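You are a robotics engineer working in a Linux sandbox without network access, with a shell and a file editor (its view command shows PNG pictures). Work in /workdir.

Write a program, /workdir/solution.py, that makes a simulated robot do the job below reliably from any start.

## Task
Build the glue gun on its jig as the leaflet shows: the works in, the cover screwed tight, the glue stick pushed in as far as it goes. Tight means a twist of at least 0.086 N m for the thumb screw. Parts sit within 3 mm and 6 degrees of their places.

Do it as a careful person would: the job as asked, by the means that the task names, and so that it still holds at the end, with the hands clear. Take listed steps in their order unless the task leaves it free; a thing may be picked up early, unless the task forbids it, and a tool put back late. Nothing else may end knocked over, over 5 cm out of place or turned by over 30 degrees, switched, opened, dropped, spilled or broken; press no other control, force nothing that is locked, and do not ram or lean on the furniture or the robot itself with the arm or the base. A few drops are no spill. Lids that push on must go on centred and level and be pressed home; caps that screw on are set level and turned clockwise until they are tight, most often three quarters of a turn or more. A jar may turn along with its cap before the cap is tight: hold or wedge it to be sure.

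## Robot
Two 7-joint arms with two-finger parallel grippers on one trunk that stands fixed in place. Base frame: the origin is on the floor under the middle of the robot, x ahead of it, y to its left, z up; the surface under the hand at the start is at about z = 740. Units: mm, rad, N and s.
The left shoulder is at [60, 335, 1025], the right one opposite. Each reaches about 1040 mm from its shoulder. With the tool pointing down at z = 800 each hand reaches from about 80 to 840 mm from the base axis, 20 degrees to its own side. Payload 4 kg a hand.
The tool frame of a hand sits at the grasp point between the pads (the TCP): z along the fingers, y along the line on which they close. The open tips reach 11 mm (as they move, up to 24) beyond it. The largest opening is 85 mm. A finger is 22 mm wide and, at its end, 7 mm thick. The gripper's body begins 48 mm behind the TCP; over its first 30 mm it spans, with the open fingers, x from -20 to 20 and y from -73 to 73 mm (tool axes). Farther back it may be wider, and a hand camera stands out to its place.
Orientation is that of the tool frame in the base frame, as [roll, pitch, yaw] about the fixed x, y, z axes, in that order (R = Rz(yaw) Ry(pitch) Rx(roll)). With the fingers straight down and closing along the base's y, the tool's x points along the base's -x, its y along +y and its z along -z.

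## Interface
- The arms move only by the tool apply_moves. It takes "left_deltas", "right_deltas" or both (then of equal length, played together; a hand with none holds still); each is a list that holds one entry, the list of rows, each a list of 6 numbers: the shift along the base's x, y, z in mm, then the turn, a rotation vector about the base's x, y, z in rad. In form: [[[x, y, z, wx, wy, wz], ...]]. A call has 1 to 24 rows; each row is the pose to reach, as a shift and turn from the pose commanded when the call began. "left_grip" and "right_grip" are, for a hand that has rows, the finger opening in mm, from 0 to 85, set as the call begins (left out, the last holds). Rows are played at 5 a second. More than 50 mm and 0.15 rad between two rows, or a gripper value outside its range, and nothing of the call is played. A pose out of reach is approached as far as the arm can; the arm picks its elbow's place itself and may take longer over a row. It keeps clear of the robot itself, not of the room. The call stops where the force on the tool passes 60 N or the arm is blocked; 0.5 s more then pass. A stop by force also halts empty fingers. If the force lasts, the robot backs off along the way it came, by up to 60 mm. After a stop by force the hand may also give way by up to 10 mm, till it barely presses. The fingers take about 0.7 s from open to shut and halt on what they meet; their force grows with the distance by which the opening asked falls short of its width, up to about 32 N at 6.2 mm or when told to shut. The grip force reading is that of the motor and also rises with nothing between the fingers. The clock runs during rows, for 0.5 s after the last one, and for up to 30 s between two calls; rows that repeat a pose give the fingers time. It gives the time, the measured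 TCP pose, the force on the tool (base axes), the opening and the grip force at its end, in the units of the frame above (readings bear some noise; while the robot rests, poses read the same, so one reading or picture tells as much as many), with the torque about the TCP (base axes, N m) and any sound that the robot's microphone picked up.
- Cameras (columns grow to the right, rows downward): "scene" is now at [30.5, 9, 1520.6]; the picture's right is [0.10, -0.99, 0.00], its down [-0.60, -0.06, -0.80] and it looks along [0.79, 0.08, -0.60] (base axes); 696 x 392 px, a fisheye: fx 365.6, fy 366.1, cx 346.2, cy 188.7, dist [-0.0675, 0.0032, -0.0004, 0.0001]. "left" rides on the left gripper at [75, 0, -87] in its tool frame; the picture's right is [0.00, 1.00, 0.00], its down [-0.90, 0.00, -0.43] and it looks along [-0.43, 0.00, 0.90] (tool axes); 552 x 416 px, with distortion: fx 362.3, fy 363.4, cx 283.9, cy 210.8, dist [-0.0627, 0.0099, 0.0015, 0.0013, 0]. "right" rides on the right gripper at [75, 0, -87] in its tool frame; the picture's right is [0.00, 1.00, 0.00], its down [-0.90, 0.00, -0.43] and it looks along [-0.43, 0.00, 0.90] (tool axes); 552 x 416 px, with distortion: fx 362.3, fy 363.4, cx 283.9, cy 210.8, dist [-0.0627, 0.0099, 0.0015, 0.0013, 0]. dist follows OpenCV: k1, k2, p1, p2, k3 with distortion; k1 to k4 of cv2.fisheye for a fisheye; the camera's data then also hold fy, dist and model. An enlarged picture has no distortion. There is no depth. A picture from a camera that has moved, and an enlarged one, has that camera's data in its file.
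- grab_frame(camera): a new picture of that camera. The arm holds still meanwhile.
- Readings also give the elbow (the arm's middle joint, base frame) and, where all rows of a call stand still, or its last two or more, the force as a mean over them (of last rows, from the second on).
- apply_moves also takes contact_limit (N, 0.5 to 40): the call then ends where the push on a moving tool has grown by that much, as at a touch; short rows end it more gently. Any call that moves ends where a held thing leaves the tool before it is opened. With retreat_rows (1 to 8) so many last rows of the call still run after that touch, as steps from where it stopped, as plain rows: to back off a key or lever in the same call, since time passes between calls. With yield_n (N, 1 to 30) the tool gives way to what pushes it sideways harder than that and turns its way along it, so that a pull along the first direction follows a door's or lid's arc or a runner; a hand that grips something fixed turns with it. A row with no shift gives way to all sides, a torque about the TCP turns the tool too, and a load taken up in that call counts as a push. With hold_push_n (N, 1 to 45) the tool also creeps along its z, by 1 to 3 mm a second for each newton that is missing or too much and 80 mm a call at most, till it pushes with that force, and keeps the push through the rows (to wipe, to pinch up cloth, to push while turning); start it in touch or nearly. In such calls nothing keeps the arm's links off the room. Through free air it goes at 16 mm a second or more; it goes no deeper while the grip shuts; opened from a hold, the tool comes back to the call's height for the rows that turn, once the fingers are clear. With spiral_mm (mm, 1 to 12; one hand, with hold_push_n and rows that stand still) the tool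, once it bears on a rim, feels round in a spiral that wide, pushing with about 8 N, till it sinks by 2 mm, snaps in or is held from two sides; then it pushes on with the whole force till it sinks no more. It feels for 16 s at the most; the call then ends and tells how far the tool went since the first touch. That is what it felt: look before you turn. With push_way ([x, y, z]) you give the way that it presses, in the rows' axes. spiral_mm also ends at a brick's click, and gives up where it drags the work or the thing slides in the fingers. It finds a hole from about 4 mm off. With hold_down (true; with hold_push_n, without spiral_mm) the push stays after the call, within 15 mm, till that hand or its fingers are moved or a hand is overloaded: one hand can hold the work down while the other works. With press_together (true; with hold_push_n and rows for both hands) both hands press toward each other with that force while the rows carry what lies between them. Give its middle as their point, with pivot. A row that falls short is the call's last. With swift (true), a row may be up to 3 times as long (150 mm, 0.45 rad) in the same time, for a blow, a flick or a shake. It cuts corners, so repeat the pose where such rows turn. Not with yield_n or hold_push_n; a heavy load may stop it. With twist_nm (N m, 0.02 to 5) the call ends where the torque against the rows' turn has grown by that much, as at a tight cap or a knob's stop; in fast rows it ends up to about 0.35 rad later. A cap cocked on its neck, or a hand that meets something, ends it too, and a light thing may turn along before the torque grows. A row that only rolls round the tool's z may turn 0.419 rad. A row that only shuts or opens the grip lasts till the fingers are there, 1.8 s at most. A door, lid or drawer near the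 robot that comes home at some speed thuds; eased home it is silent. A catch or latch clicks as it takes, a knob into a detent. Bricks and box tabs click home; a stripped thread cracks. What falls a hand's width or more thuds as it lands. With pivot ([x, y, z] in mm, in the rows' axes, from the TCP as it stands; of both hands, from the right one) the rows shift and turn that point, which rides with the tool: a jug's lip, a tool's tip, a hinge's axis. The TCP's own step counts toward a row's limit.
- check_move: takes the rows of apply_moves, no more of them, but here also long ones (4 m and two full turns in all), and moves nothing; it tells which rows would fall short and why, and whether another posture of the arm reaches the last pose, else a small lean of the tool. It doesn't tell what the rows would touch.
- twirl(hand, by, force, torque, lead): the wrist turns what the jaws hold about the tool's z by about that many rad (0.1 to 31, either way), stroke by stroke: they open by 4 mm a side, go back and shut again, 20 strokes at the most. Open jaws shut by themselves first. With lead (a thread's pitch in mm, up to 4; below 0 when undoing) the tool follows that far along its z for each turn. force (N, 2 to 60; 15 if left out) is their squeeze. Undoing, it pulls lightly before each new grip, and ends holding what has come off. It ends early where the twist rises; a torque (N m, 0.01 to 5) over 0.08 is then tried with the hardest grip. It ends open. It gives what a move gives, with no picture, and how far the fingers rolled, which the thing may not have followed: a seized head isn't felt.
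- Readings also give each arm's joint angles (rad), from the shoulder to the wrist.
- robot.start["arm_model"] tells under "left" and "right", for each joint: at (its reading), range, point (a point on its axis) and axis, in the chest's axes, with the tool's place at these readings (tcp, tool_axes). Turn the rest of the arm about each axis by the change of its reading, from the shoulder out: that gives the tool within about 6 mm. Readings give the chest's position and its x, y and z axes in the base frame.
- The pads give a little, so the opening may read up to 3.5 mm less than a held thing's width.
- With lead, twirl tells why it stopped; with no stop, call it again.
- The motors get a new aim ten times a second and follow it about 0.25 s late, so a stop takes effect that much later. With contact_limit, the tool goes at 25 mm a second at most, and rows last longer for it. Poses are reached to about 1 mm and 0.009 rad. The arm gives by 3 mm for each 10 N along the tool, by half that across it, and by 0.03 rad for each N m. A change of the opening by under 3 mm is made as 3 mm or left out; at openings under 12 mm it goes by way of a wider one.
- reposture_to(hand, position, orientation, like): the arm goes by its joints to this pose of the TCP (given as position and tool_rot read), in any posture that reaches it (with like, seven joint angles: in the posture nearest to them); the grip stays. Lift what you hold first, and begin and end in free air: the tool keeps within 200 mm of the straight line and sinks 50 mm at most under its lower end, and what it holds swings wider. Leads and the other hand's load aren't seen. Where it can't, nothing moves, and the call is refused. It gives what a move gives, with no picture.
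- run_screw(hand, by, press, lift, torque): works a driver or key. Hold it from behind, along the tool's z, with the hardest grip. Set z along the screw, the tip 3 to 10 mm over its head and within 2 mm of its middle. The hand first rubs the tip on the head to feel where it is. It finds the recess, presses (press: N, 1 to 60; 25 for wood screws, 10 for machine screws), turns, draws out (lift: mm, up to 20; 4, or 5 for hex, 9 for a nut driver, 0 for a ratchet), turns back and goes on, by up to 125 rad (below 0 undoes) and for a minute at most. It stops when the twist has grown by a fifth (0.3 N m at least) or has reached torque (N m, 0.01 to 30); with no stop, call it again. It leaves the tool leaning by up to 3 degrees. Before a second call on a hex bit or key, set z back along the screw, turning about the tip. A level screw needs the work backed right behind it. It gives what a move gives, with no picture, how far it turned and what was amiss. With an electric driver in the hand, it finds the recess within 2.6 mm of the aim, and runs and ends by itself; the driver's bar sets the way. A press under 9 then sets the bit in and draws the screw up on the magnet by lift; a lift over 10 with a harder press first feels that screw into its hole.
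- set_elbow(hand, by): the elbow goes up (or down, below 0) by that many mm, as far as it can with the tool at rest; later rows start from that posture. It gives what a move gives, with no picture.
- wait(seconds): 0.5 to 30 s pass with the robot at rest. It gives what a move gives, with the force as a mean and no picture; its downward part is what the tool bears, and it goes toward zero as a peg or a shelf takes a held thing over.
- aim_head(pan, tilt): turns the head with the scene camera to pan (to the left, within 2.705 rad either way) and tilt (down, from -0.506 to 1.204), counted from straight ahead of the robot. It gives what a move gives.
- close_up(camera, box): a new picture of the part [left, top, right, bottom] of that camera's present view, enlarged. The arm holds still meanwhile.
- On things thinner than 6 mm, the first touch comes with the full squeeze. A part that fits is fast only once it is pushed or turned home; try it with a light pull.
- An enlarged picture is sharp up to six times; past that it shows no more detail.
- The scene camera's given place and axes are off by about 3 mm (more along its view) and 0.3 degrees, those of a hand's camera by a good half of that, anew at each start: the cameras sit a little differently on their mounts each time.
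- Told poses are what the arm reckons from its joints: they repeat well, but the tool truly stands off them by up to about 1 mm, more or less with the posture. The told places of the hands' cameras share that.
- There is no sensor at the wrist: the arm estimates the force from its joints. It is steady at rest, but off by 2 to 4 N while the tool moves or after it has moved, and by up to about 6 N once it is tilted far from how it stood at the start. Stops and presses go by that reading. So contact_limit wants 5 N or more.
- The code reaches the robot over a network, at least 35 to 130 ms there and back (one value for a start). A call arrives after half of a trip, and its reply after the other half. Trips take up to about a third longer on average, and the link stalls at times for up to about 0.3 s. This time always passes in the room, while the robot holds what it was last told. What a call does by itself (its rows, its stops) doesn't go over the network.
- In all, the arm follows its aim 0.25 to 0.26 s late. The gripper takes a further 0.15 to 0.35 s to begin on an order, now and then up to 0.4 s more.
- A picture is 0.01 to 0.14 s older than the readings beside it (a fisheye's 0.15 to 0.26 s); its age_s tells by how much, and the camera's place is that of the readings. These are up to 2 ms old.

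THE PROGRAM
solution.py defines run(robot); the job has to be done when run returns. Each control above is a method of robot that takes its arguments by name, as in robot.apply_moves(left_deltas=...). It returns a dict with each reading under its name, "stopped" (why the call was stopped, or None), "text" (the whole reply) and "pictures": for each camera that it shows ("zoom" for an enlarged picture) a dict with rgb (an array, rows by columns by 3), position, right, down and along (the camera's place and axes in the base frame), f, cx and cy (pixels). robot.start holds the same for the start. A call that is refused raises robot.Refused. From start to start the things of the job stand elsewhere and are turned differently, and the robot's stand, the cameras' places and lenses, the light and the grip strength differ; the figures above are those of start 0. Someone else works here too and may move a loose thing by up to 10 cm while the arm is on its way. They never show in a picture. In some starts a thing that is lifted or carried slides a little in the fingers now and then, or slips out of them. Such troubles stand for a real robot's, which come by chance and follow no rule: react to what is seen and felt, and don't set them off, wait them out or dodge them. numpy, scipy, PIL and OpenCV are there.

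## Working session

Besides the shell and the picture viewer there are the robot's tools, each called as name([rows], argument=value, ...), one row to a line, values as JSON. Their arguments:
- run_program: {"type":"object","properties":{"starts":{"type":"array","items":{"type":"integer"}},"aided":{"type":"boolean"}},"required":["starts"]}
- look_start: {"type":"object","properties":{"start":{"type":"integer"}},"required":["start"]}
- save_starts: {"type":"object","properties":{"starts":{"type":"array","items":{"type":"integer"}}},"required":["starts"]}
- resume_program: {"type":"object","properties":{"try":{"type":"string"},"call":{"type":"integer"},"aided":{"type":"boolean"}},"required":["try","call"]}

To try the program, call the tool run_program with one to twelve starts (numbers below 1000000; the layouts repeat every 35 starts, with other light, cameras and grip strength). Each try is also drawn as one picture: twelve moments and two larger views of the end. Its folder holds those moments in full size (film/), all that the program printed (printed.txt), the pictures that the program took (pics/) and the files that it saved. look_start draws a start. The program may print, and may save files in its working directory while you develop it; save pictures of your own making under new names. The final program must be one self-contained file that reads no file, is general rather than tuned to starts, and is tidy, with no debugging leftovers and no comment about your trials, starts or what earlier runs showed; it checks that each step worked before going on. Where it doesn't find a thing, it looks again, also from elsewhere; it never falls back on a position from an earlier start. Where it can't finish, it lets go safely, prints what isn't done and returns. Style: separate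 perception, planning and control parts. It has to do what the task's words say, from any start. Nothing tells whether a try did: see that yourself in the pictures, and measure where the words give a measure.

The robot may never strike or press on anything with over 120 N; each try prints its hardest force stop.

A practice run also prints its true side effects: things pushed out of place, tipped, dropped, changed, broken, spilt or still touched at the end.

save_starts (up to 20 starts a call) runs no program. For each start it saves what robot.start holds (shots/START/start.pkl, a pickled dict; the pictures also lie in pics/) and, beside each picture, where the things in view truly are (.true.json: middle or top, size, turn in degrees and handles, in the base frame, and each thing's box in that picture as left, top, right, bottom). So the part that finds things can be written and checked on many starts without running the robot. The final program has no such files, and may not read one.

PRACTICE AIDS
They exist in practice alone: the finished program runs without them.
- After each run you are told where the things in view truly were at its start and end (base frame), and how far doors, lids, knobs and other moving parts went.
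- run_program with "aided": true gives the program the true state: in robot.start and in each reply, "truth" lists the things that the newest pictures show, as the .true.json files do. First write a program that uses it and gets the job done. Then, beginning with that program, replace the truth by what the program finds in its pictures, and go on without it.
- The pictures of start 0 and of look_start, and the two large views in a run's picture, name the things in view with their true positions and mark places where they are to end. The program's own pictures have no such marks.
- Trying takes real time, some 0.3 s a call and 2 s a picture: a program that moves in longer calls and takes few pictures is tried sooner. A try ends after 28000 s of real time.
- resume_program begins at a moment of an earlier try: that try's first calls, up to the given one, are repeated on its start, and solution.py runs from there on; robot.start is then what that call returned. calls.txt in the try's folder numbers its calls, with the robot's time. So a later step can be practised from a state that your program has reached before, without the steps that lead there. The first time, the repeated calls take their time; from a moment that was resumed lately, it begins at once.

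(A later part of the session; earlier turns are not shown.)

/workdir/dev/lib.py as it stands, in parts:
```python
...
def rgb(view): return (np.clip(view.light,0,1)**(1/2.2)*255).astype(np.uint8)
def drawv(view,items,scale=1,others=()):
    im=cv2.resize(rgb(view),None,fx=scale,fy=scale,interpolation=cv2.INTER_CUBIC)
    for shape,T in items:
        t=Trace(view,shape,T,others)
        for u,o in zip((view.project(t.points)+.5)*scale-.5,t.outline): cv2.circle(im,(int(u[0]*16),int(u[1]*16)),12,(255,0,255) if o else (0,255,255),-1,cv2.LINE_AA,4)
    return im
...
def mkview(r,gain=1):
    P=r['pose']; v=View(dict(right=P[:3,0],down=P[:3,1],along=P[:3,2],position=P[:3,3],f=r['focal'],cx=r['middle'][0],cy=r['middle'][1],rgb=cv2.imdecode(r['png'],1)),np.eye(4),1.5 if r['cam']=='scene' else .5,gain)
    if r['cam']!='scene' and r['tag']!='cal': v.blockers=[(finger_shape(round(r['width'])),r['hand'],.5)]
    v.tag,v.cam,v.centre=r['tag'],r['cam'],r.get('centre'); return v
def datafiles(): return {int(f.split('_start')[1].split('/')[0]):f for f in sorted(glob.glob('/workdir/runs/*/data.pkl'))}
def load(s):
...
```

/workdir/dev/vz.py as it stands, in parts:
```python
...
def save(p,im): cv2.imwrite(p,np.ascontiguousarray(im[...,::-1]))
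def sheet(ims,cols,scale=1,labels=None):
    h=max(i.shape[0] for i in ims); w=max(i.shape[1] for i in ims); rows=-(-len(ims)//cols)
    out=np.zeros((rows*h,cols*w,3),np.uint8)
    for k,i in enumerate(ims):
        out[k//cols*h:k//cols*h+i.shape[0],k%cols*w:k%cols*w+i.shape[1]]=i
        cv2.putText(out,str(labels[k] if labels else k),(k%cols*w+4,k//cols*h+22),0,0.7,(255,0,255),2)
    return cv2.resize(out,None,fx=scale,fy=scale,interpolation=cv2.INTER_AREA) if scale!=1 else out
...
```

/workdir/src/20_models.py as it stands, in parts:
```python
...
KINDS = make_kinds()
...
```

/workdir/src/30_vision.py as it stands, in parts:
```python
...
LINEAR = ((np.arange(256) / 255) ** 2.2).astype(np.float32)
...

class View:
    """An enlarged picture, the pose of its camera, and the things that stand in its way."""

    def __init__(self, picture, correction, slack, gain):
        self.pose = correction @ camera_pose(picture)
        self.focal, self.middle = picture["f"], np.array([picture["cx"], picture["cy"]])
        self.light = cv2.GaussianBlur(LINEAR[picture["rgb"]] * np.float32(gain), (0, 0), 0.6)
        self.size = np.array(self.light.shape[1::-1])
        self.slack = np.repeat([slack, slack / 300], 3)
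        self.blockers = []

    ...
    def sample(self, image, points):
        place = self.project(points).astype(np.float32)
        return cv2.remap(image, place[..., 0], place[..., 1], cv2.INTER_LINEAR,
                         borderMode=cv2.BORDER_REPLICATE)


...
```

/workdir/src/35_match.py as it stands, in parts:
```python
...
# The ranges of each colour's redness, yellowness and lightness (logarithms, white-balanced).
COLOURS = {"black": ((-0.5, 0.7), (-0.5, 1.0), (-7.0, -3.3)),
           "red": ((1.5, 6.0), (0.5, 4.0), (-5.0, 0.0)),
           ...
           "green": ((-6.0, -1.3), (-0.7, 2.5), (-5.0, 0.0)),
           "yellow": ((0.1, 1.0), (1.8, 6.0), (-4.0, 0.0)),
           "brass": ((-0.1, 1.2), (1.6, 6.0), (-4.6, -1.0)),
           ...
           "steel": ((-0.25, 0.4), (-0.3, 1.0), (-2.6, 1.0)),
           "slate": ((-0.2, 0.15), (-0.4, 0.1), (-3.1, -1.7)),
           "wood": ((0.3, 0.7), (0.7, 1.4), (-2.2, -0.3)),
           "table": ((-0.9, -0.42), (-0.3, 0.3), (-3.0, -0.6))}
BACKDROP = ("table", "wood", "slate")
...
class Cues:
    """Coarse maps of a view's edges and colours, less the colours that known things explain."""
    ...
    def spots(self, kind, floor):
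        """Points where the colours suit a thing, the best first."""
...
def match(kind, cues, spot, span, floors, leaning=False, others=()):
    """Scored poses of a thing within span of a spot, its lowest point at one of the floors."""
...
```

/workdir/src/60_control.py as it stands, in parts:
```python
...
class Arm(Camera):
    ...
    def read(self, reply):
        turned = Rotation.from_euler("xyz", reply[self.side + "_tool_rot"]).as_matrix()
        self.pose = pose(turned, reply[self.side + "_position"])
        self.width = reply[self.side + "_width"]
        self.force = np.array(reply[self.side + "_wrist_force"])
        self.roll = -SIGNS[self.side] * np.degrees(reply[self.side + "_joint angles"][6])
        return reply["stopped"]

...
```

View /workdir/tmp/a.png

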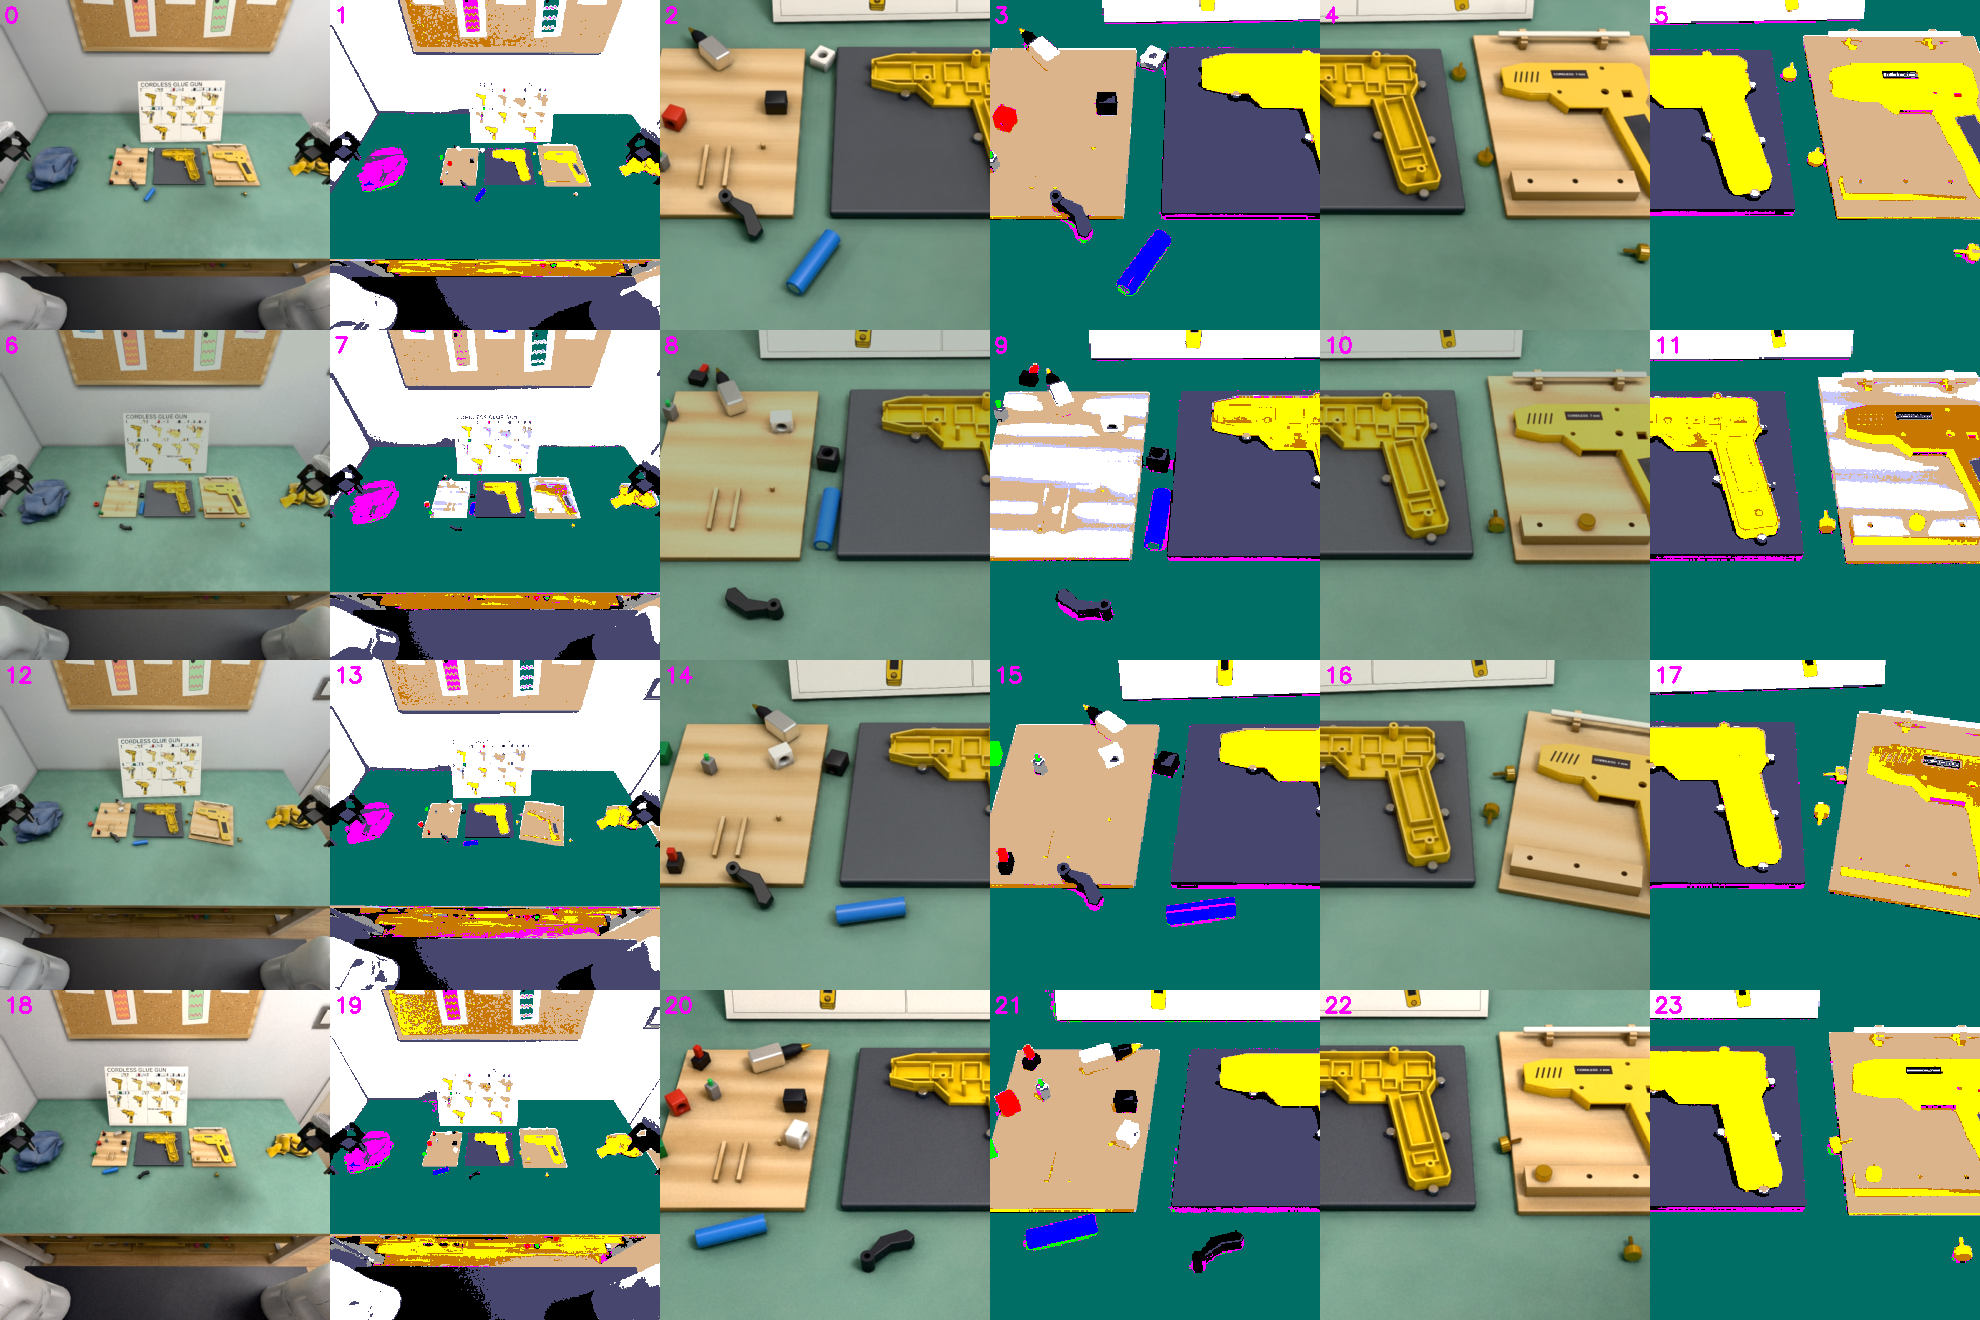

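```bash
cd /workdir && cat > dev/q1.py <<'E'
exec(open('/workdir/dev/lib.py').read())
rng=np.random.default_rng(0); D=[]
for s in datafiles():
    d=pickle.load(open(datafiles()[s],'rb')); T=d['truth']; V=[mkview(r) for r in d['views'][:9]]
    j=np.array([x for x in T if 'housing' in x['name']][0]['centre'])+(5,8,-13)
    def med(v,xs,ys,z=0): return (np.median(v.sample(v.light,(j+np.c_[rng.uniform(*xs,300),rng.uniform(*ys,300),np.zeros(300)+z])[None])[0],0)**(1/2.2)*255).round()
    r=[med(V[0],(-300,-200),(-300,300),-12),med(V[3],(-190,-130),(50,200),-12),med(V[3],(-80,80),(180,260)),med(V[3],(-100,0),(0,100)),med(V[3],(190,230),(0,100))]
    print(s,*r); D.append(r)
D=np.array(D)/255
def tr(l): q=np.log(l+.004); return np.stack([q[...,0]-q[...,1],(q[...,0]+q[...,1])/2-q[...,2],q.mean(-1)],-1)
for name,f in [('g2.2',lambda x:x**2.2)]+[('rein%.2f'%k,lambda x,k=k:x**2.2/(1-k*x**2.2)) for k in (.3,.5,.6,.7,.8,.9)]+[('rein2 %.2f'%k,lambda x,k=k:x**2.2/(1-k*x**4.4)) for k in (.5,.7,.8,.9)]:
    L=f(D); t=tr(L/L[:,1:2]*TABLE_TONE); print(name,'wood',t[:,2].mean(0),t[:,2].std(0),'slate',t[:,3].mean(0),t[:,3].std(0),'paper',t[:,4].mean(0),t[:,4].std(0))
E
python dev/q1.py
```

```text
0 [166. 210. 189.] [156. 200. 183.] [254. 221. 165.] [122. 124. 131.] [254. 254. 254.]
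15 [100. 153. 144.] [ 91. 140. 133.] [179. 171. 128.] [68. 82. 92.] [192. 217. 220.]
19 [121. 161. 153.] [116. 157. 148.] [220. 187. 145.] [ 87.  91. 105.] [230. 231. 237.]
36 [ 94. 128. 114.] [ 90. 123. 109.] [175. 149. 105.] [65. 67. 72.] [192. 195. 189.]
39 [119. 152. 136.] [107. 138. 124.] [209. 170. 122.] [84. 84. 89.] [222. 213. 206.]
40 [168. 211. 193.] [157. 200. 182.] [254. 231. 172.] [120. 120. 130.] [254. 254. 253.]
42 [104. 142. 138.] [102. 141. 137.] [186. 156. 119.] [72. 77. 92.] [210. 212. 219.]
43 [136. 166. 145.] [130. 161. 141.] [235. 185. 132.] [99. 95. 99.] [242. 225. 211.]
44 [140. 173. 149.] [132. 165. 142.] [241. 189. 129.] [100.  97.  99.] [254. 244. 227.]
48 [125. 160. 142.] [118. 153. 135.] [207. 167. 120.] [88. 88. 93.] [230. 222. 212.]
49 [ 91. 126. 117.] [ 90. 126. 117.] [169. 144. 106.] [64. 68. 78.] [191. 194. 194.]
57 [118. 150. 136.] [113. 145. 132.] [201. 161. 117.] [81. 80. 88.] [221. 211. 207.]
g2.2 wood [ 0.411  0.967 -0.815] [0.098 0.075 0.092] slate [-0.023 -0.119 -2.167] [0.028 0.031 0.075] paper [ 0.047  0.141 -0.213] [0.052 0.042 0.164]
rein0.30 wood [ 0.538  1.086 -0.749] [0.08  0.049 0.091] slate [ 0.024 -0.122 -2.216] [0.018 0.029 0.066] paper [ 0.104  0.158 -0.044] [0.038 0.045 0.147]
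rein0.50 wood [ 0.654  1.191 -0.689] [0.08  0.043 0.094] slate [ 0.061 -0.124 -2.254] [0.02  0.028 0.06 ] paper [0.152 0.175 0.114] [0.045 0.061 0.123]
rein0.60 wood [ 0.727  1.256 -0.652] [0.096 0.062 0.099] slate [ 0.082 -0.126 -2.274] [0.027 0.027 0.059] paper [0.181 0.186 0.214] [0.061 0.079 0.107]
rein0.70 wood [ 0.817  1.334 -0.607] [0.131 0.099 0.109] slate [ 0.105 -0.127 -2.295] [0.037 0.027 0.059] paper [0.216 0.202 0.338] [0.087 0.107 0.095]
rein0.80 wood [ 0.935  1.43  -0.55 ] [0.2   0.161 0.133] slate [ 0.129 -0.129 -2.318] [0.05  0.027 0.062] paper [0.26  0.226 0.498] [0.128 0.152 0.122]
rein0.90 wood [ 1.11   1.562 -0.469] [0.345 0.274 0.187] slate [ 0.156 -0.131 -2.343] [0.067 0.027 0.067] paper [0.325 0.267 0.733] [0.205 0.238 0.257]
rein2 0.50 wood [ 0.63   1.152 -0.704] [0.096 0.07  0.092] slate [ 0.023 -0.122 -2.204] [0.024 0.028 0.061] paper [0.123 0.18  0.099] [0.063 0.089 0.08 ]
rein2 0.70 wood [ 0.769  1.258 -0.638] [0.197 0.157 0.125] slate [ 0.043 -0.124 -2.219] [0.038 0.027 0.059] paper [0.17  0.211 0.291] [0.118 0.154 0.137]
rein2 0.80 wood [ 0.865  1.328 -0.595] [0.291 0.228 0.16 ] slate [ 0.054 -0.125 -2.227] [0.046 0.026 0.059] paper [0.204 0.236 0.421] [0.167 0.208 0.231]
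rein2 0.90 wood [ 1.007  1.423 -0.535] [0.462 0.343 0.225] slate [ 0.065 -0.125 -2.236] [0.056 0.026 0.059] paper [0.258 0.277 0.605] [0.258 0.295 0.412]
```

```bash
cd /workdir && python - <<'E'
p='/workdir/src/30_vision.py'; s=open(p).read()
s=s.replace('''        self.light = cv2.GaussianBlur(LINEAR[picture["rgb"]] * np.float32(gain), (0, 0), 0.6)
''','''        self.light = cv2.GaussianBlur(light_of(picture["rgb"], gain), (0, 0), 0.6)
''')
s=s.replace('''class View:''','''def light_of(rgb, gain):
    """The linear light in a picture; where red is clipped, it is guessed from the other two."""
    light = LINEAR[rgb] * np.float32(gain)
    red, green, blue = np.moveaxis(light, -1, 0)
    guess = green * np.clip(green / (blue + 1e-4), 1, 2.2) ** 0.6
    light[..., 0] = np.where(rgb[..., 0] > 250, np.maximum(red, guess), red)
    return light


class View:''')
open(p,'w').write(s)
p='/workdir/src/35_match.py'; s=open(p).read()
s=s.replace('"black": ((-0.5, 0.7), (-0.5, 1.0), (-7.0, -3.3))','"black": ((-0.3, 0.7), (-0.4, 1.0), (-7.0, -2.9))')
s=s.replace('"slate": ((-0.2, 0.15), (-0.4, 0.1), (-3.1, -1.7))','"slate": ((-0.15, 0.1), (-0.3, 0.05), (-2.5, -1.8))')
s=s.replace('"wood": ((0.3, 0.7), (0.7, 1.4), (-2.2, -0.3))','"wood": ((0.27, 0.75), (0.65, 1.45), (-2.2, -0.2))')
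s=s.replace('"yellow": ((0.1, 1.0), (1.8, 6.0)','"yellow": ((0.1, 1.0), (1.65, 6.0)')
s=s.replace('(-3.0, -0.6))}','(-3.6, -0.6))}')
open(p,'w').write(s)
E
cat > dev/q2.py <<'E'
exec(open('/workdir/dev/lib.py').read())
from multiprocessing import Pool
cv2.setNumThreads(1)
def one(s):
    V,T=load(s); t=time.time(); wide=Cues(V[0],np.array([650,0,750.]),4.0); out={}; msg=[]
    for name,floor,span in (('jig',740,30),('housing',752,30),('left board',740,40),('right board',740,40),('cover',748,30),('leaflet',740,60)):
        k=KINDS[name]; t=time.time()
        sp=sorted([x for x in wide.spots(k,floor) if 330<x[1][0]<1100 and abs(x[1][1])<600],key=lambda x:-x[0])[:4]
        c=sorted([(m[0],m[1],i) for i,(r,p) in enumerate(sp) for m in match(k,[wide],p,span,np.array([floor]))],key=lambda x:-x[0])
        out[name]=c[0][1]
        msg.append('%s %s | '%(name[:7],[round(float(r),1) for r,p in sp])+' '.join('%d:%.0f(%.0f,%.0f,%.0f)'%(i,sc,P[0,3],P[1,3],np.degrees(np.arctan2(P[1,0],P[0,0]))) for sc,P,i in c[:3])+' %.1fs'%(time.time()-t))
    return s,msg,drawv(V[0],[(KINDS[n].shape,P) for n,P in out.items()],2)[250:850,350:1050]
with Pool(2) as p: R=p.map(one,[int(a) for a in sys.argv[1:]] or list(datafiles()),1)
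for s,m,im in R[:4]: print(s); print('\n'.join(m))
vz.save('/workdir/tmp/a.png',vz.sheet([r[2] for r in R],4,.7,[r[0] for r in R]))
E
OMP_NUM_THREADS=1 timeout 550 python dev/q2.py
```

```text
multiprocessing.pool.RemoteTraceback: 
"""
Traceback (most recent call last):
  File "/workdir/dev/q2.py", line 10, in one
    out[name]=c[0][1]
              ~^^^
IndexError: list index out of range
"""

The above exception was the direct cause of the following exception:

Traceback (most recent call last):
  File "/workdir/dev/q2.py", line 13, in <module>
    with Pool(2) as p: R=p.map(one,[int(a) for a in sys.argv[1:]] or list(datafiles()),1)
                         ~~~~~^^^^^^^^^^^^^^^^^^^^^^^^^^^^^^^^^^^^^^^^^^^^^^^^^^^^^^^^^^^
IndexError: list index out of range
```

View /workdir/tmp/a.png

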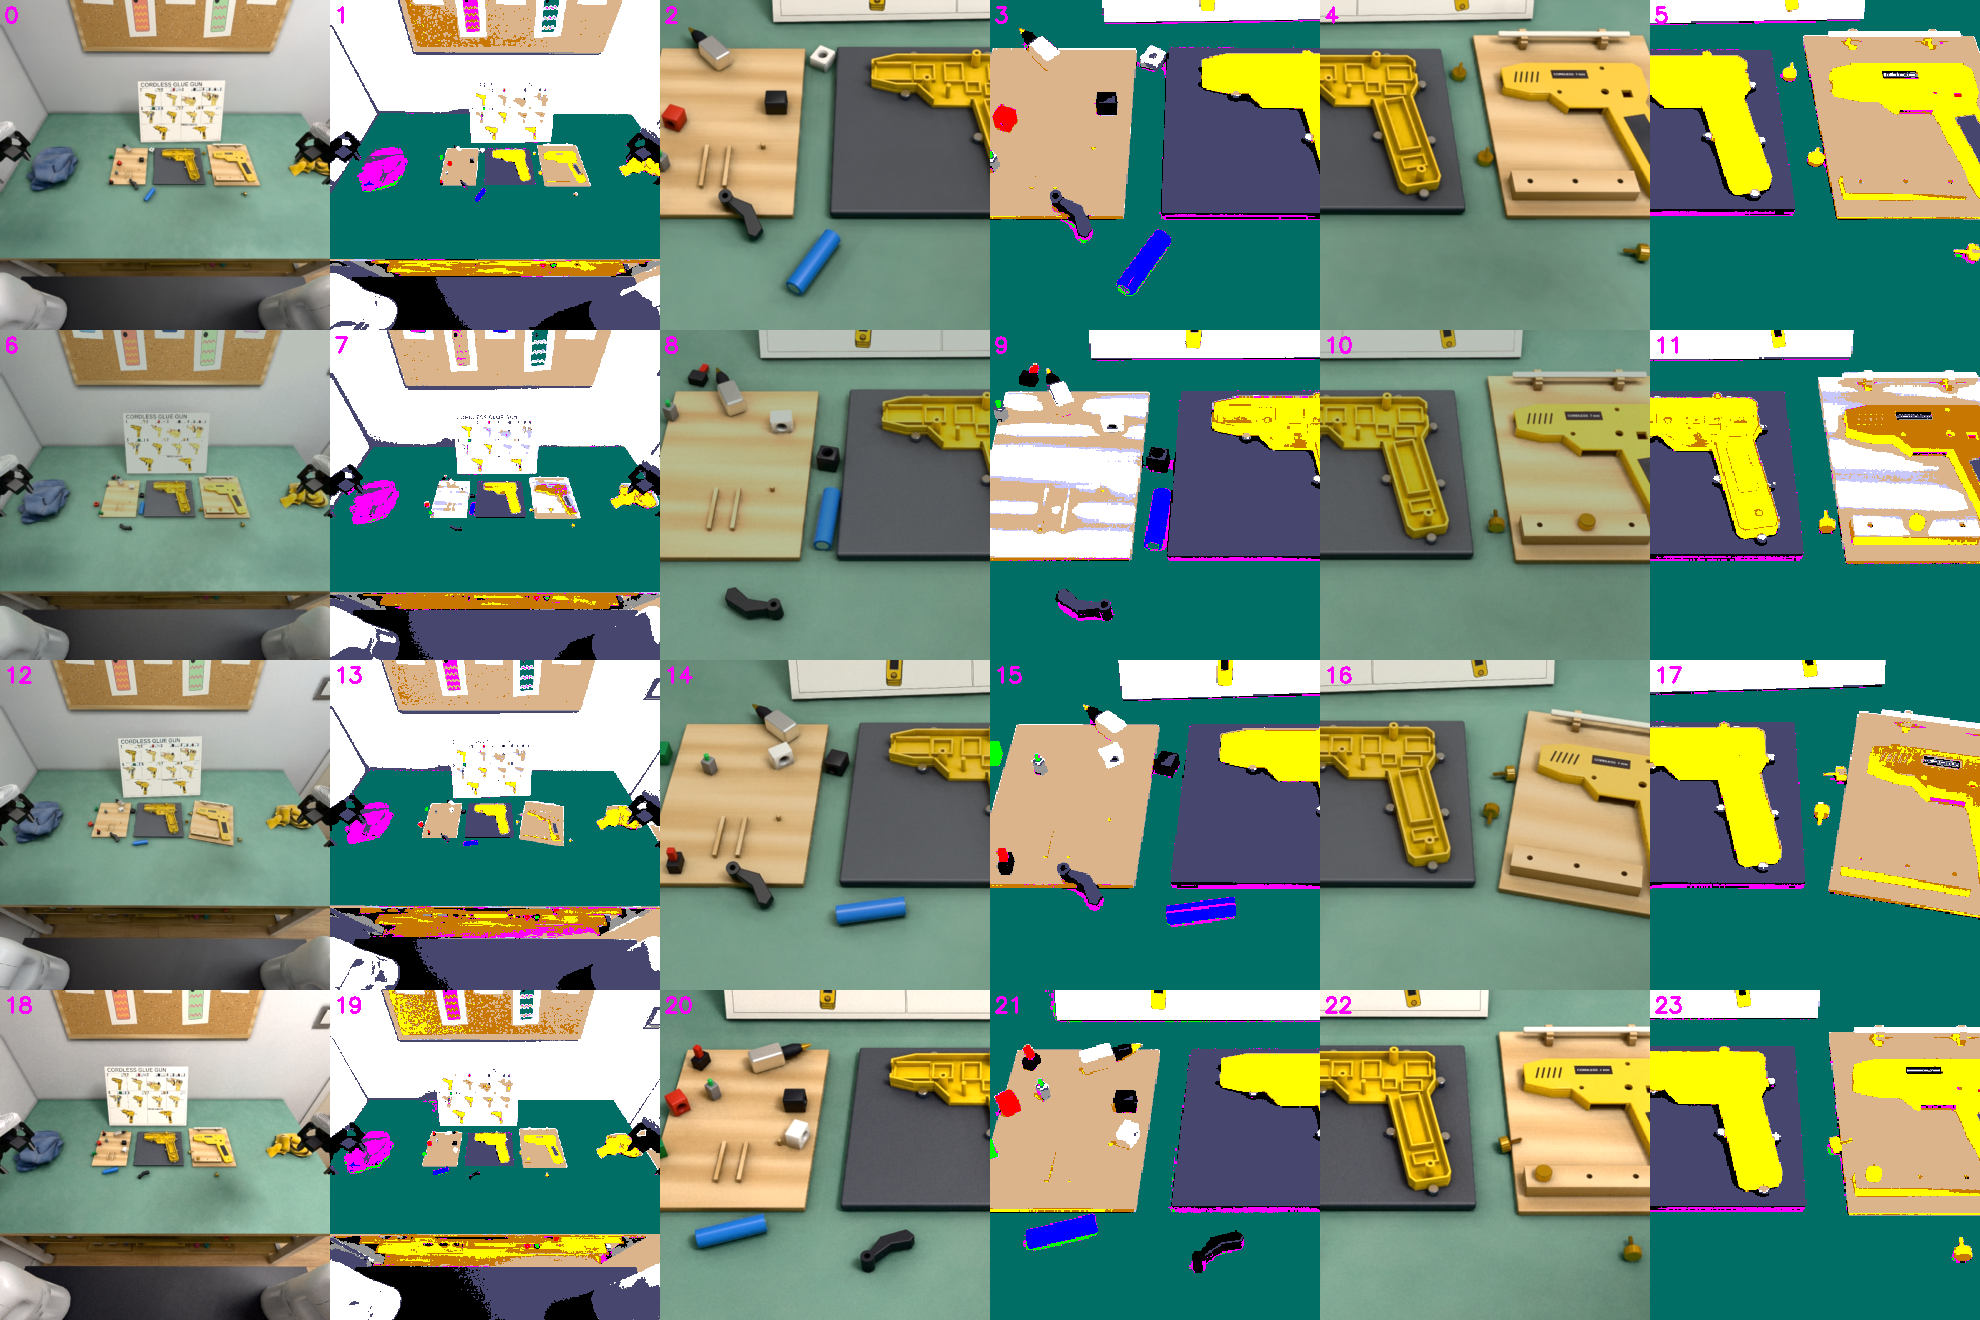

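```bash
cd /workdir && sed -i "s/('leaflet',740,60))/('leaflet',740,160))/; s/^        c=sorted(\[(m\[0\]/        if name=='leaflet': sp=[(1,out['jig'][:3,3]+(200,0,100))]\n        c=sorted([(m[0]/" dev/q2.py && OMP_NUM_THREADS=1 timeout 550 python dev/q2.py 2>&1 | tail -30
```

```text
0
jig [1.0, 0.9, 0.2] | 1:-21(656,126,12) 1:-21(666,1,-168) 1:-34(599,65,99) 0.4s
housing [1.0, 0.2] | 0:811(743,-28,-92) 1:151(716,-277,-92) 0:70(764,-4,-64) 1.1s
left bo [1.1, 1.1] | 1:540(680,216,-92) 1:527(680,216,88) 0:369(679,-250,-92) 0.2s
right b [1.1, 1.1] | 0:745(683,-273,90) 0:661(691,-273,-90) 0:394(667,-257,0) 0.5s
cover [1.0, 0.2] | 0:477(749,-29,-92) 1:230(724,-276,-92) 1:96(639,-340,172) 0.3s
leaflet [1.0] | 0:843(838,-18,0) 0:408(847,-2,180) 0:132(788,12,99) 0.4s
15
jig [1.0, 1.0, 0.2] | 1:0(769,29,90) 1:-5(893,13,-90) 1:-14(860,-32,177) 0.4s
housing [1.0, 0.9] | 0:898(701,-72,-92) 1:525(703,-324,-92) 1:114(702,-244,-12) 1.1s
left bo [1.1, 1.1] | 0:554(635,166,-88) 0:531(635,166,92) 1:445(638,-302,-92) 0.2s
right b [1.1, 1.1] | 1:751(641,-322,90) 1:678(645,-318,-90) 1:404(629,-294,0) 0.5s
cover [1.0, 0.9] | 0:558(709,-73,-92) 1:227(711,-324,-92) 1:132(702,-248,-12) 0.3s
leaflet [1.0] | 0:573(790,-67,0) 0:418(1107,-87,180) 0:181(862,-93,-27) 0.3s
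19
jig [0.9] | 0:-136(710,-19,-75) 0:-144(587,-38,111) 0:-160(634,-136,174) 0.2s
housing [1.0, 0.8] | 0:908(741,-127,-92) 1:679(737,-380,-92) 1:150(736,-295,-12) 1.1s
left bo [1.1, 1.1] | 0:581(677,110,-88) 0:562(677,110,92) 1:421(681,-354,-92) 0.2s
right b [1.1, 1.1] | 1:670(679,-373,90) 1:606(679,-373,-90) 1:341(675,-349,0) 0.5s
cover [1.0, 0.9] | 0:547(745,-129,-92) 1:248(745,-380,-92) 1:98(744,-299,-8) 0.3s
leaflet [1.0] | 0:1181(839,-115,0) 0:346(861,-103,180) 0:174(794,-58,93) 0.3s
36
jig [1.0, 0.2] | 0:-160(580,-88,177) 0:-167(652,44,-69) 0:-170(530,11,111) 0.3s
housing [1.0, 1.0] | 0:912(698,-77,-92) 1:677(694,-331,-92) 1:170(685,-250,-8) 1.1s
left bo [1.1, 1.1, 0.2] | 0:637(634,164,-92) 0:623(634,164,88) 1:432(635,-306,-92) 0.3s
right b [1.1, 1.1] | 1:678(633,-325,90) 1:571(633,-325,-90) 1:368(621,-293,180) 0.5s
cover [1.0, 1.0] | 0:557(702,-78,-92) 1:346(702,-331,-92) 1:151(697,-250,-8) 0.3s
leaflet [1.0] | 0:732(801,-64,0) 0:300(806,-60,-177) 0:218(926,-89,147) 0.4s
```

```bash
cd /workdir && cat dev/x3.py dev/x6.py dev/x7.py dev/x10.py | cut -c1-260
```

```text
def tail(r): return [l for l in r["text"].split("\n") if not l.startswith(("left", "right", "time", "chest", "head"))]
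def run(robot):
    L, R = Arm(robot, "left"), Arm(robot, "right"); R.heading = -40
    R.mount = shift(1.28, 1.74, 2.18) @ pose(rot(np.radians([-.12, 0, .1]))); gun = shift(739.7, 71.7, 751.9) @ turn(Z, -90); S = shift(z=COVER_TOP)
    R.jaws(0)
    for xy in ((58, -120), (0, -10)):
        P = hand_pose(apply(gun, (*xy, COVER_TOP + tip_depth(0))), 0) if xy[1] < -50 else hand_pose(apply(gun, (*xy, COVER_TOP)), 0) @ turn(Y, -15) @ shift(z=-tip_depth(0) - 2.8)
        over(R, moved(P, (0, 0, 12)), 830)
        for d in (3, 1, -1, -3, -5, -7):
            st = R.move(moved(P, (0, 0, d)), step=3, contact_limit=35); print("press", d, bool(st), d6(R.pose, P)[:3], R.force, tail(R.reply))
        R.move(moved(P, (0, 0, 20)))
    R.jaws(85); V = []
    for h, c in ((0, (40, -80, 15)), (20, (0, -20, 15))):
        c = apply(gun, c); over(R, station(c, h, 170, 45), 830); V.append(R.look(c, 80))
    C, _ = fit(shp("cover"), gun @ S @ turn(X, -.8), V, (2, 2, 2, .02, .02, .03), [4, 3, 2, 2, 1, 1, .5, .3]); print("cover", d6(C, gun @ S))
    g, _ = fit(shp("housing"), gun, V, (1, 1, .5, .003, .003, .01), [1.5, 1, .6, .4, .3], [(shp("cover"), C, .3)]); print("gun", d6(g, gun)); note(V[0], [], "cover"); note(V[1], [], "cover")
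    T, V = measure(R, "screw", shift(593, -145, 768), 22, (2, 2, 1, .01, .01, .001)); G = hand_pose((0, 0, -3 + tip_depth(16)), 0); pick = hand_pose(T[:3, 3] + G[:3, 3], -90)
    R.jaws(28); over(R, moved(pick, (0, 0, 25)), 830); R.move(pick, step=8, contact_limit=8); R.jaws(0); print("screw", R.width); rel = inverse(R.pose) @ T
    R.move(moved(R.aim, (0, 0, 30)), step=10); print(R.force); top = C @ shift(*BOSSES[2], 4.5); top = pose(T[:3, :3], top[:3, 3]); over(R, moved(top @ inverse(rel), (0, 0, 20)), 845)
    v = R.look(apply(top, (0, 0, 5)), 35); v.slack = v.slack * .01
    P, _ = fit(shp("screw"), R.pose @ rel, [v], (1, 1, .4, .02, .02, .001), [2, 1.5, 1, 1, .6, .4, .3]); C2, _ = fit(shp("cover"), C, [v], (1, 1, .4, .002, .002, .002), [2, 1.5, 1, 1, .6, .4, .3], [(shp("screw"), P, 1)])
    note(v, [(shp("screw"), P), (shp("cover"), C2)], "screw in hand"); print("in hand", d6(P, R.pose @ rel), d6(C2, C)); rel = inverse(R.pose) @ P
    top = pose(T[:3, :3], (C2 @ shift(*BOSSES[2], 4.5))[:3, 3]); goal = top @ inverse(rel)
    for d in (17, 13, 11, 9, 7, 5, 3, 1, -1):
        st = R.move(moved(goal, (0, 0, d)), step=2, contact_limit=6); print("down", d, bool(st), d6(R.pose @ rel, top)[:3], R.force, tail(R.reply))
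        if st or R.force[2] > 5: break
    note(R.look(apply(top, (0, 0, 5)), 25), [], "set")
def tail(r): return [l for l in r["text"].split("\n") if not l.startswith(("left", "right", "time", "chest", "head"))]
def run(robot):
    L, R = Arm(robot, "left"), Arm(robot, "right")
    R.mount = shift(1.28, 1.74, 2.18) @ pose(rot(np.radians([-.12, 0, .1]))); C = shift(740.6, 71.8, 781.4) @ turn(Z, -90.79)
    T, V = measure(R, "screw", shift(593, -145, 768), 22, (2, 2, 1, .01, .01, .001)); G = hand_pose((0, 0, -3 + tip_depth(16)), 0); pick = hand_pose(T[:3, 3] + G[:3, 3], -90); print("rack screw", T[:3, 3])
    R.jaws(28); over(R, moved(pick, (0, 0, 25)), 830); R.move(pick, step=8, contact_limit=8); R.jaws(0); print("screw", R.width); rel = inverse(R.pose) @ T
    R.move(moved(R.aim, (0, 0, 30)), step=10); top = C @ shift(*BOSSES[2], 4.5); top = pose(T[:3, :3], top[:3, 3]); over(R, moved(top @ inverse(rel), (0, 0, 20)), 845)
    v = R.look(apply(top, (0, 0, 5)), 35); v.slack = v.slack * .01
    P, _ = fit(shp("screw"), R.pose @ rel, [v], (1, 1, .4, .02, .02, .001), [2, 1.5, 1, 1, .6, .4, .3]); C2, _ = fit(shp("cover"), C, [v], (1, 1, .4, .002, .002, .002), [2, 1.5, 1, 1, .6, .4, .3], [(shp("screw"), P, 1)])
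    note(v, [(shp("screw"), P), (shp("cover"), C2)], "screw in hand"); print("in hand", d6(P, R.pose @ rel), d6(C2, C)); rel = inverse(R.pose) @ P
    top = pose(T[:3, :3], (C2 @ shift(*BOSSES[2], 4.5))[:3, 3]); goal = top @ inverse(rel)
    R.move(moved(goal, (0, 0, 16))); st = R.move(moved(goal, (0, 0, 0)), step=2, contact_limit=6); print("down", bool(st), d6(R.pose @ rel, top)[:3], R.force)
    def height(tag):
        nonlocal P
        v = R.look(apply(top, (0, 0, 5)), 25); v.slack = v.slack * .01
        P, _ = fit(shp("screw"), P, [v], (.3, .3, 3, .01, .01, .001), [4, 3, 2, 1.5, 1, 1, .6, .4, .3], [(shp("cover"), C2, 0)]); note(v, [(shp("screw"), P)], tag); print("  screw", tag, d6(P, top))
    P = R.pose @ rel; height("set")
    for i in range(4):
        r = R.read(robot.twirl(hand="right", by=6.3, force=15, torque=0.12, lead=1.0)); print("twirl", r["time"], d6(R.pose @ rel, top), R.force, R.width, tail(r), [k for k in r if not k.startswith(("left", "right", "chest", "head"))]); R.resync(); height("twi
def tail(r): return [l for l in r["text"].split("\n") if not l.startswith(("left", "right", "time", "chest", "head"))]
def run(robot):
    L, R = Arm(robot, "left"), Arm(robot, "right")
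    R.mount = shift(1.28, 1.74, 2.18) @ pose(rot(np.radians([-.12, 0, .1]))); top = np.array([598.3, 10.4, 781.4]); print(R.heading, R.pose[:3, 3], robot.start["right_joint angles"])
    R.heading = wrapped(R.heading, -180); R.move(hand_pose(top + (0, 0, 3.5 + tip_depth(16)), R.heading)); print(R.pose[:3, 3], R.reply["text"])
    for i in range(3):
        t = time.time(); r = R.read(robot.twirl(hand="right", by=9, force=15, torque=0.12, lead=0.7)); print("twirl", r["time"], time.time() - t, R.pose[:3, 3], attitude(R.pose), R.force, R.width, tail(r), r["right_ft_torque"]); R.resync()
        note(R.look(top + (0, 0, 5), 25), [], "twirl")
        if r["fingers rolled"] < 8.5: break
    print(r["text"])
def tail(r): return [l for l in r["text"].split("\n") if not l.startswith(("left", "right", "time", "chest", "head"))]
def run(robot):
    L, R = Arm(robot, "left"), Arm(robot, "right"); R.heading = wrapped(R.heading, -180)
    R.mount = shift(1.28, 1.74, 2.18) @ pose(rot(np.radians([-.12, 0, .1]))); C = shift(740.6, 71.8, 781.4) @ turn(Z, -90.79)
    R.move(moved(R.aim, (0, 0, 60))); R.resync(); R.jaws(85); V = []
    over(R, station(np.array([690, 30, 781.]), -60, 170, 30)); v = R.look((690, 30, 781), 100); C, _ = fit(shp("cover"), C, [v], (2, 2, .3, .001, .001, .02), [3, 2, 1.5, 1, 1, .6, .4, .3]); gun = C @ shift(z=-COVER_TOP); print(gun[:3, 3]); note(v, [(shp("cover
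    T = shift(798.5, -175, 763.3) @ turn(Z, -90)
    for h in (-5, -60): over(R, station(T[:3, 3], h, 150, 50)); V.append(R.look(T[:3, 3], 90))
    T1, _ = fit(shp("stick"), T, V, (2, 3, 1, .02, .001, .03), [4, 3, 2, 2, 1, 1, .5, .3]); print("stick", d6(T1, T)); note(V[0], [(shp("stick"), T1)], "stick"); T = T1
    pick = T @ shift(64) @ turn(X, -12) @ hand_pose((0, 0, tip_depth(7) - 5), 180); 
    if pick[0, 2] < 0: pick = T @ shift(64) @ turn(X, 12) @ hand_pose((0, 0, tip_depth(7) - 5), 180)
    print(pick.round(2)); pick = pick @ turn(Z, 180) if pick[1, 0] < 0 else pick; print(attitude(pick))
    R.jaws(19); over(R, moved(pick, (0, 0, 25)), 830); print(R.move(pick, step=8, contact_limit=8)); R.jaws(0); print("w", R.width, d6(R.pose, pick)); rel = inverse(R.pose) @ T; rel[1, 3] = 0
    R.move(moved(R.aim, (0, 0, 30)), step=10); S = lambda tip: gun @ shift(tip + 75, 0, BORE); over(R, moved(S(90) @ inverse(rel), (0, 0, 30)), 830); R.move(S(80) @ inverse(rel), step=10)
    v = R.look(apply(gun, (100, 0, 15)), 70); note(v, [(shp("stick"), R.pose @ rel)], "before"); v.slack *= .01
    P, _ = fit(shp("stick"), R.pose @ rel, [v], (1, 1, .3, .005, .001, .02), [3, 2, 1, 1, .5, .3]); print("in hand", d6(P, R.pose @ rel), "tip", apply(inverse(gun) @ P, (-75, 0, 0)))
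    for tip in (72, 64, 50, 30, 12, 0, -15, -25, -35, -40, -44, -48, -52):
        st = R.move(S(tip) @ inverse(rel), step=5, contact_limit=15); print(tip, bool(st), apply(inverse(gun) @ R.pose @ rel, (-75, 0, 0)), R.force, R.width, tail(R.reply)[:1] if not st else "")
        if st and tip < -42: break
    note(R.look(apply(gun, (90, 0, 15)), 40), [(shp("stick"), R.pose @ rel)], "in"); R.jaws(19); note(R.look(apply(gun, (90, 0, 15)), 40), [(shp("stick"), R.pose @ rel)], "open")
    end = R.aim; R.move(moved(end, (0, -32, 0))); R.jaws(0); print("push")
    for lim in (10, 20, 30, 40):
        st = R.move(moved(end, (0, 0, 0)), step=3, contact_limit=lim); print(lim, bool(st), d6(R.pose, end)[:3], R.force, tail(R.reply)[:1] if not st else "")
    R.move(moved(end, (0, -35, 0))); R.jaws(60); note(R.look(apply(gun, (90, 0, 15)), 50), [(shp("stick"), S(-42))], "pushed"); R.move(moved(R.aim, (0, 0, 80)))
```

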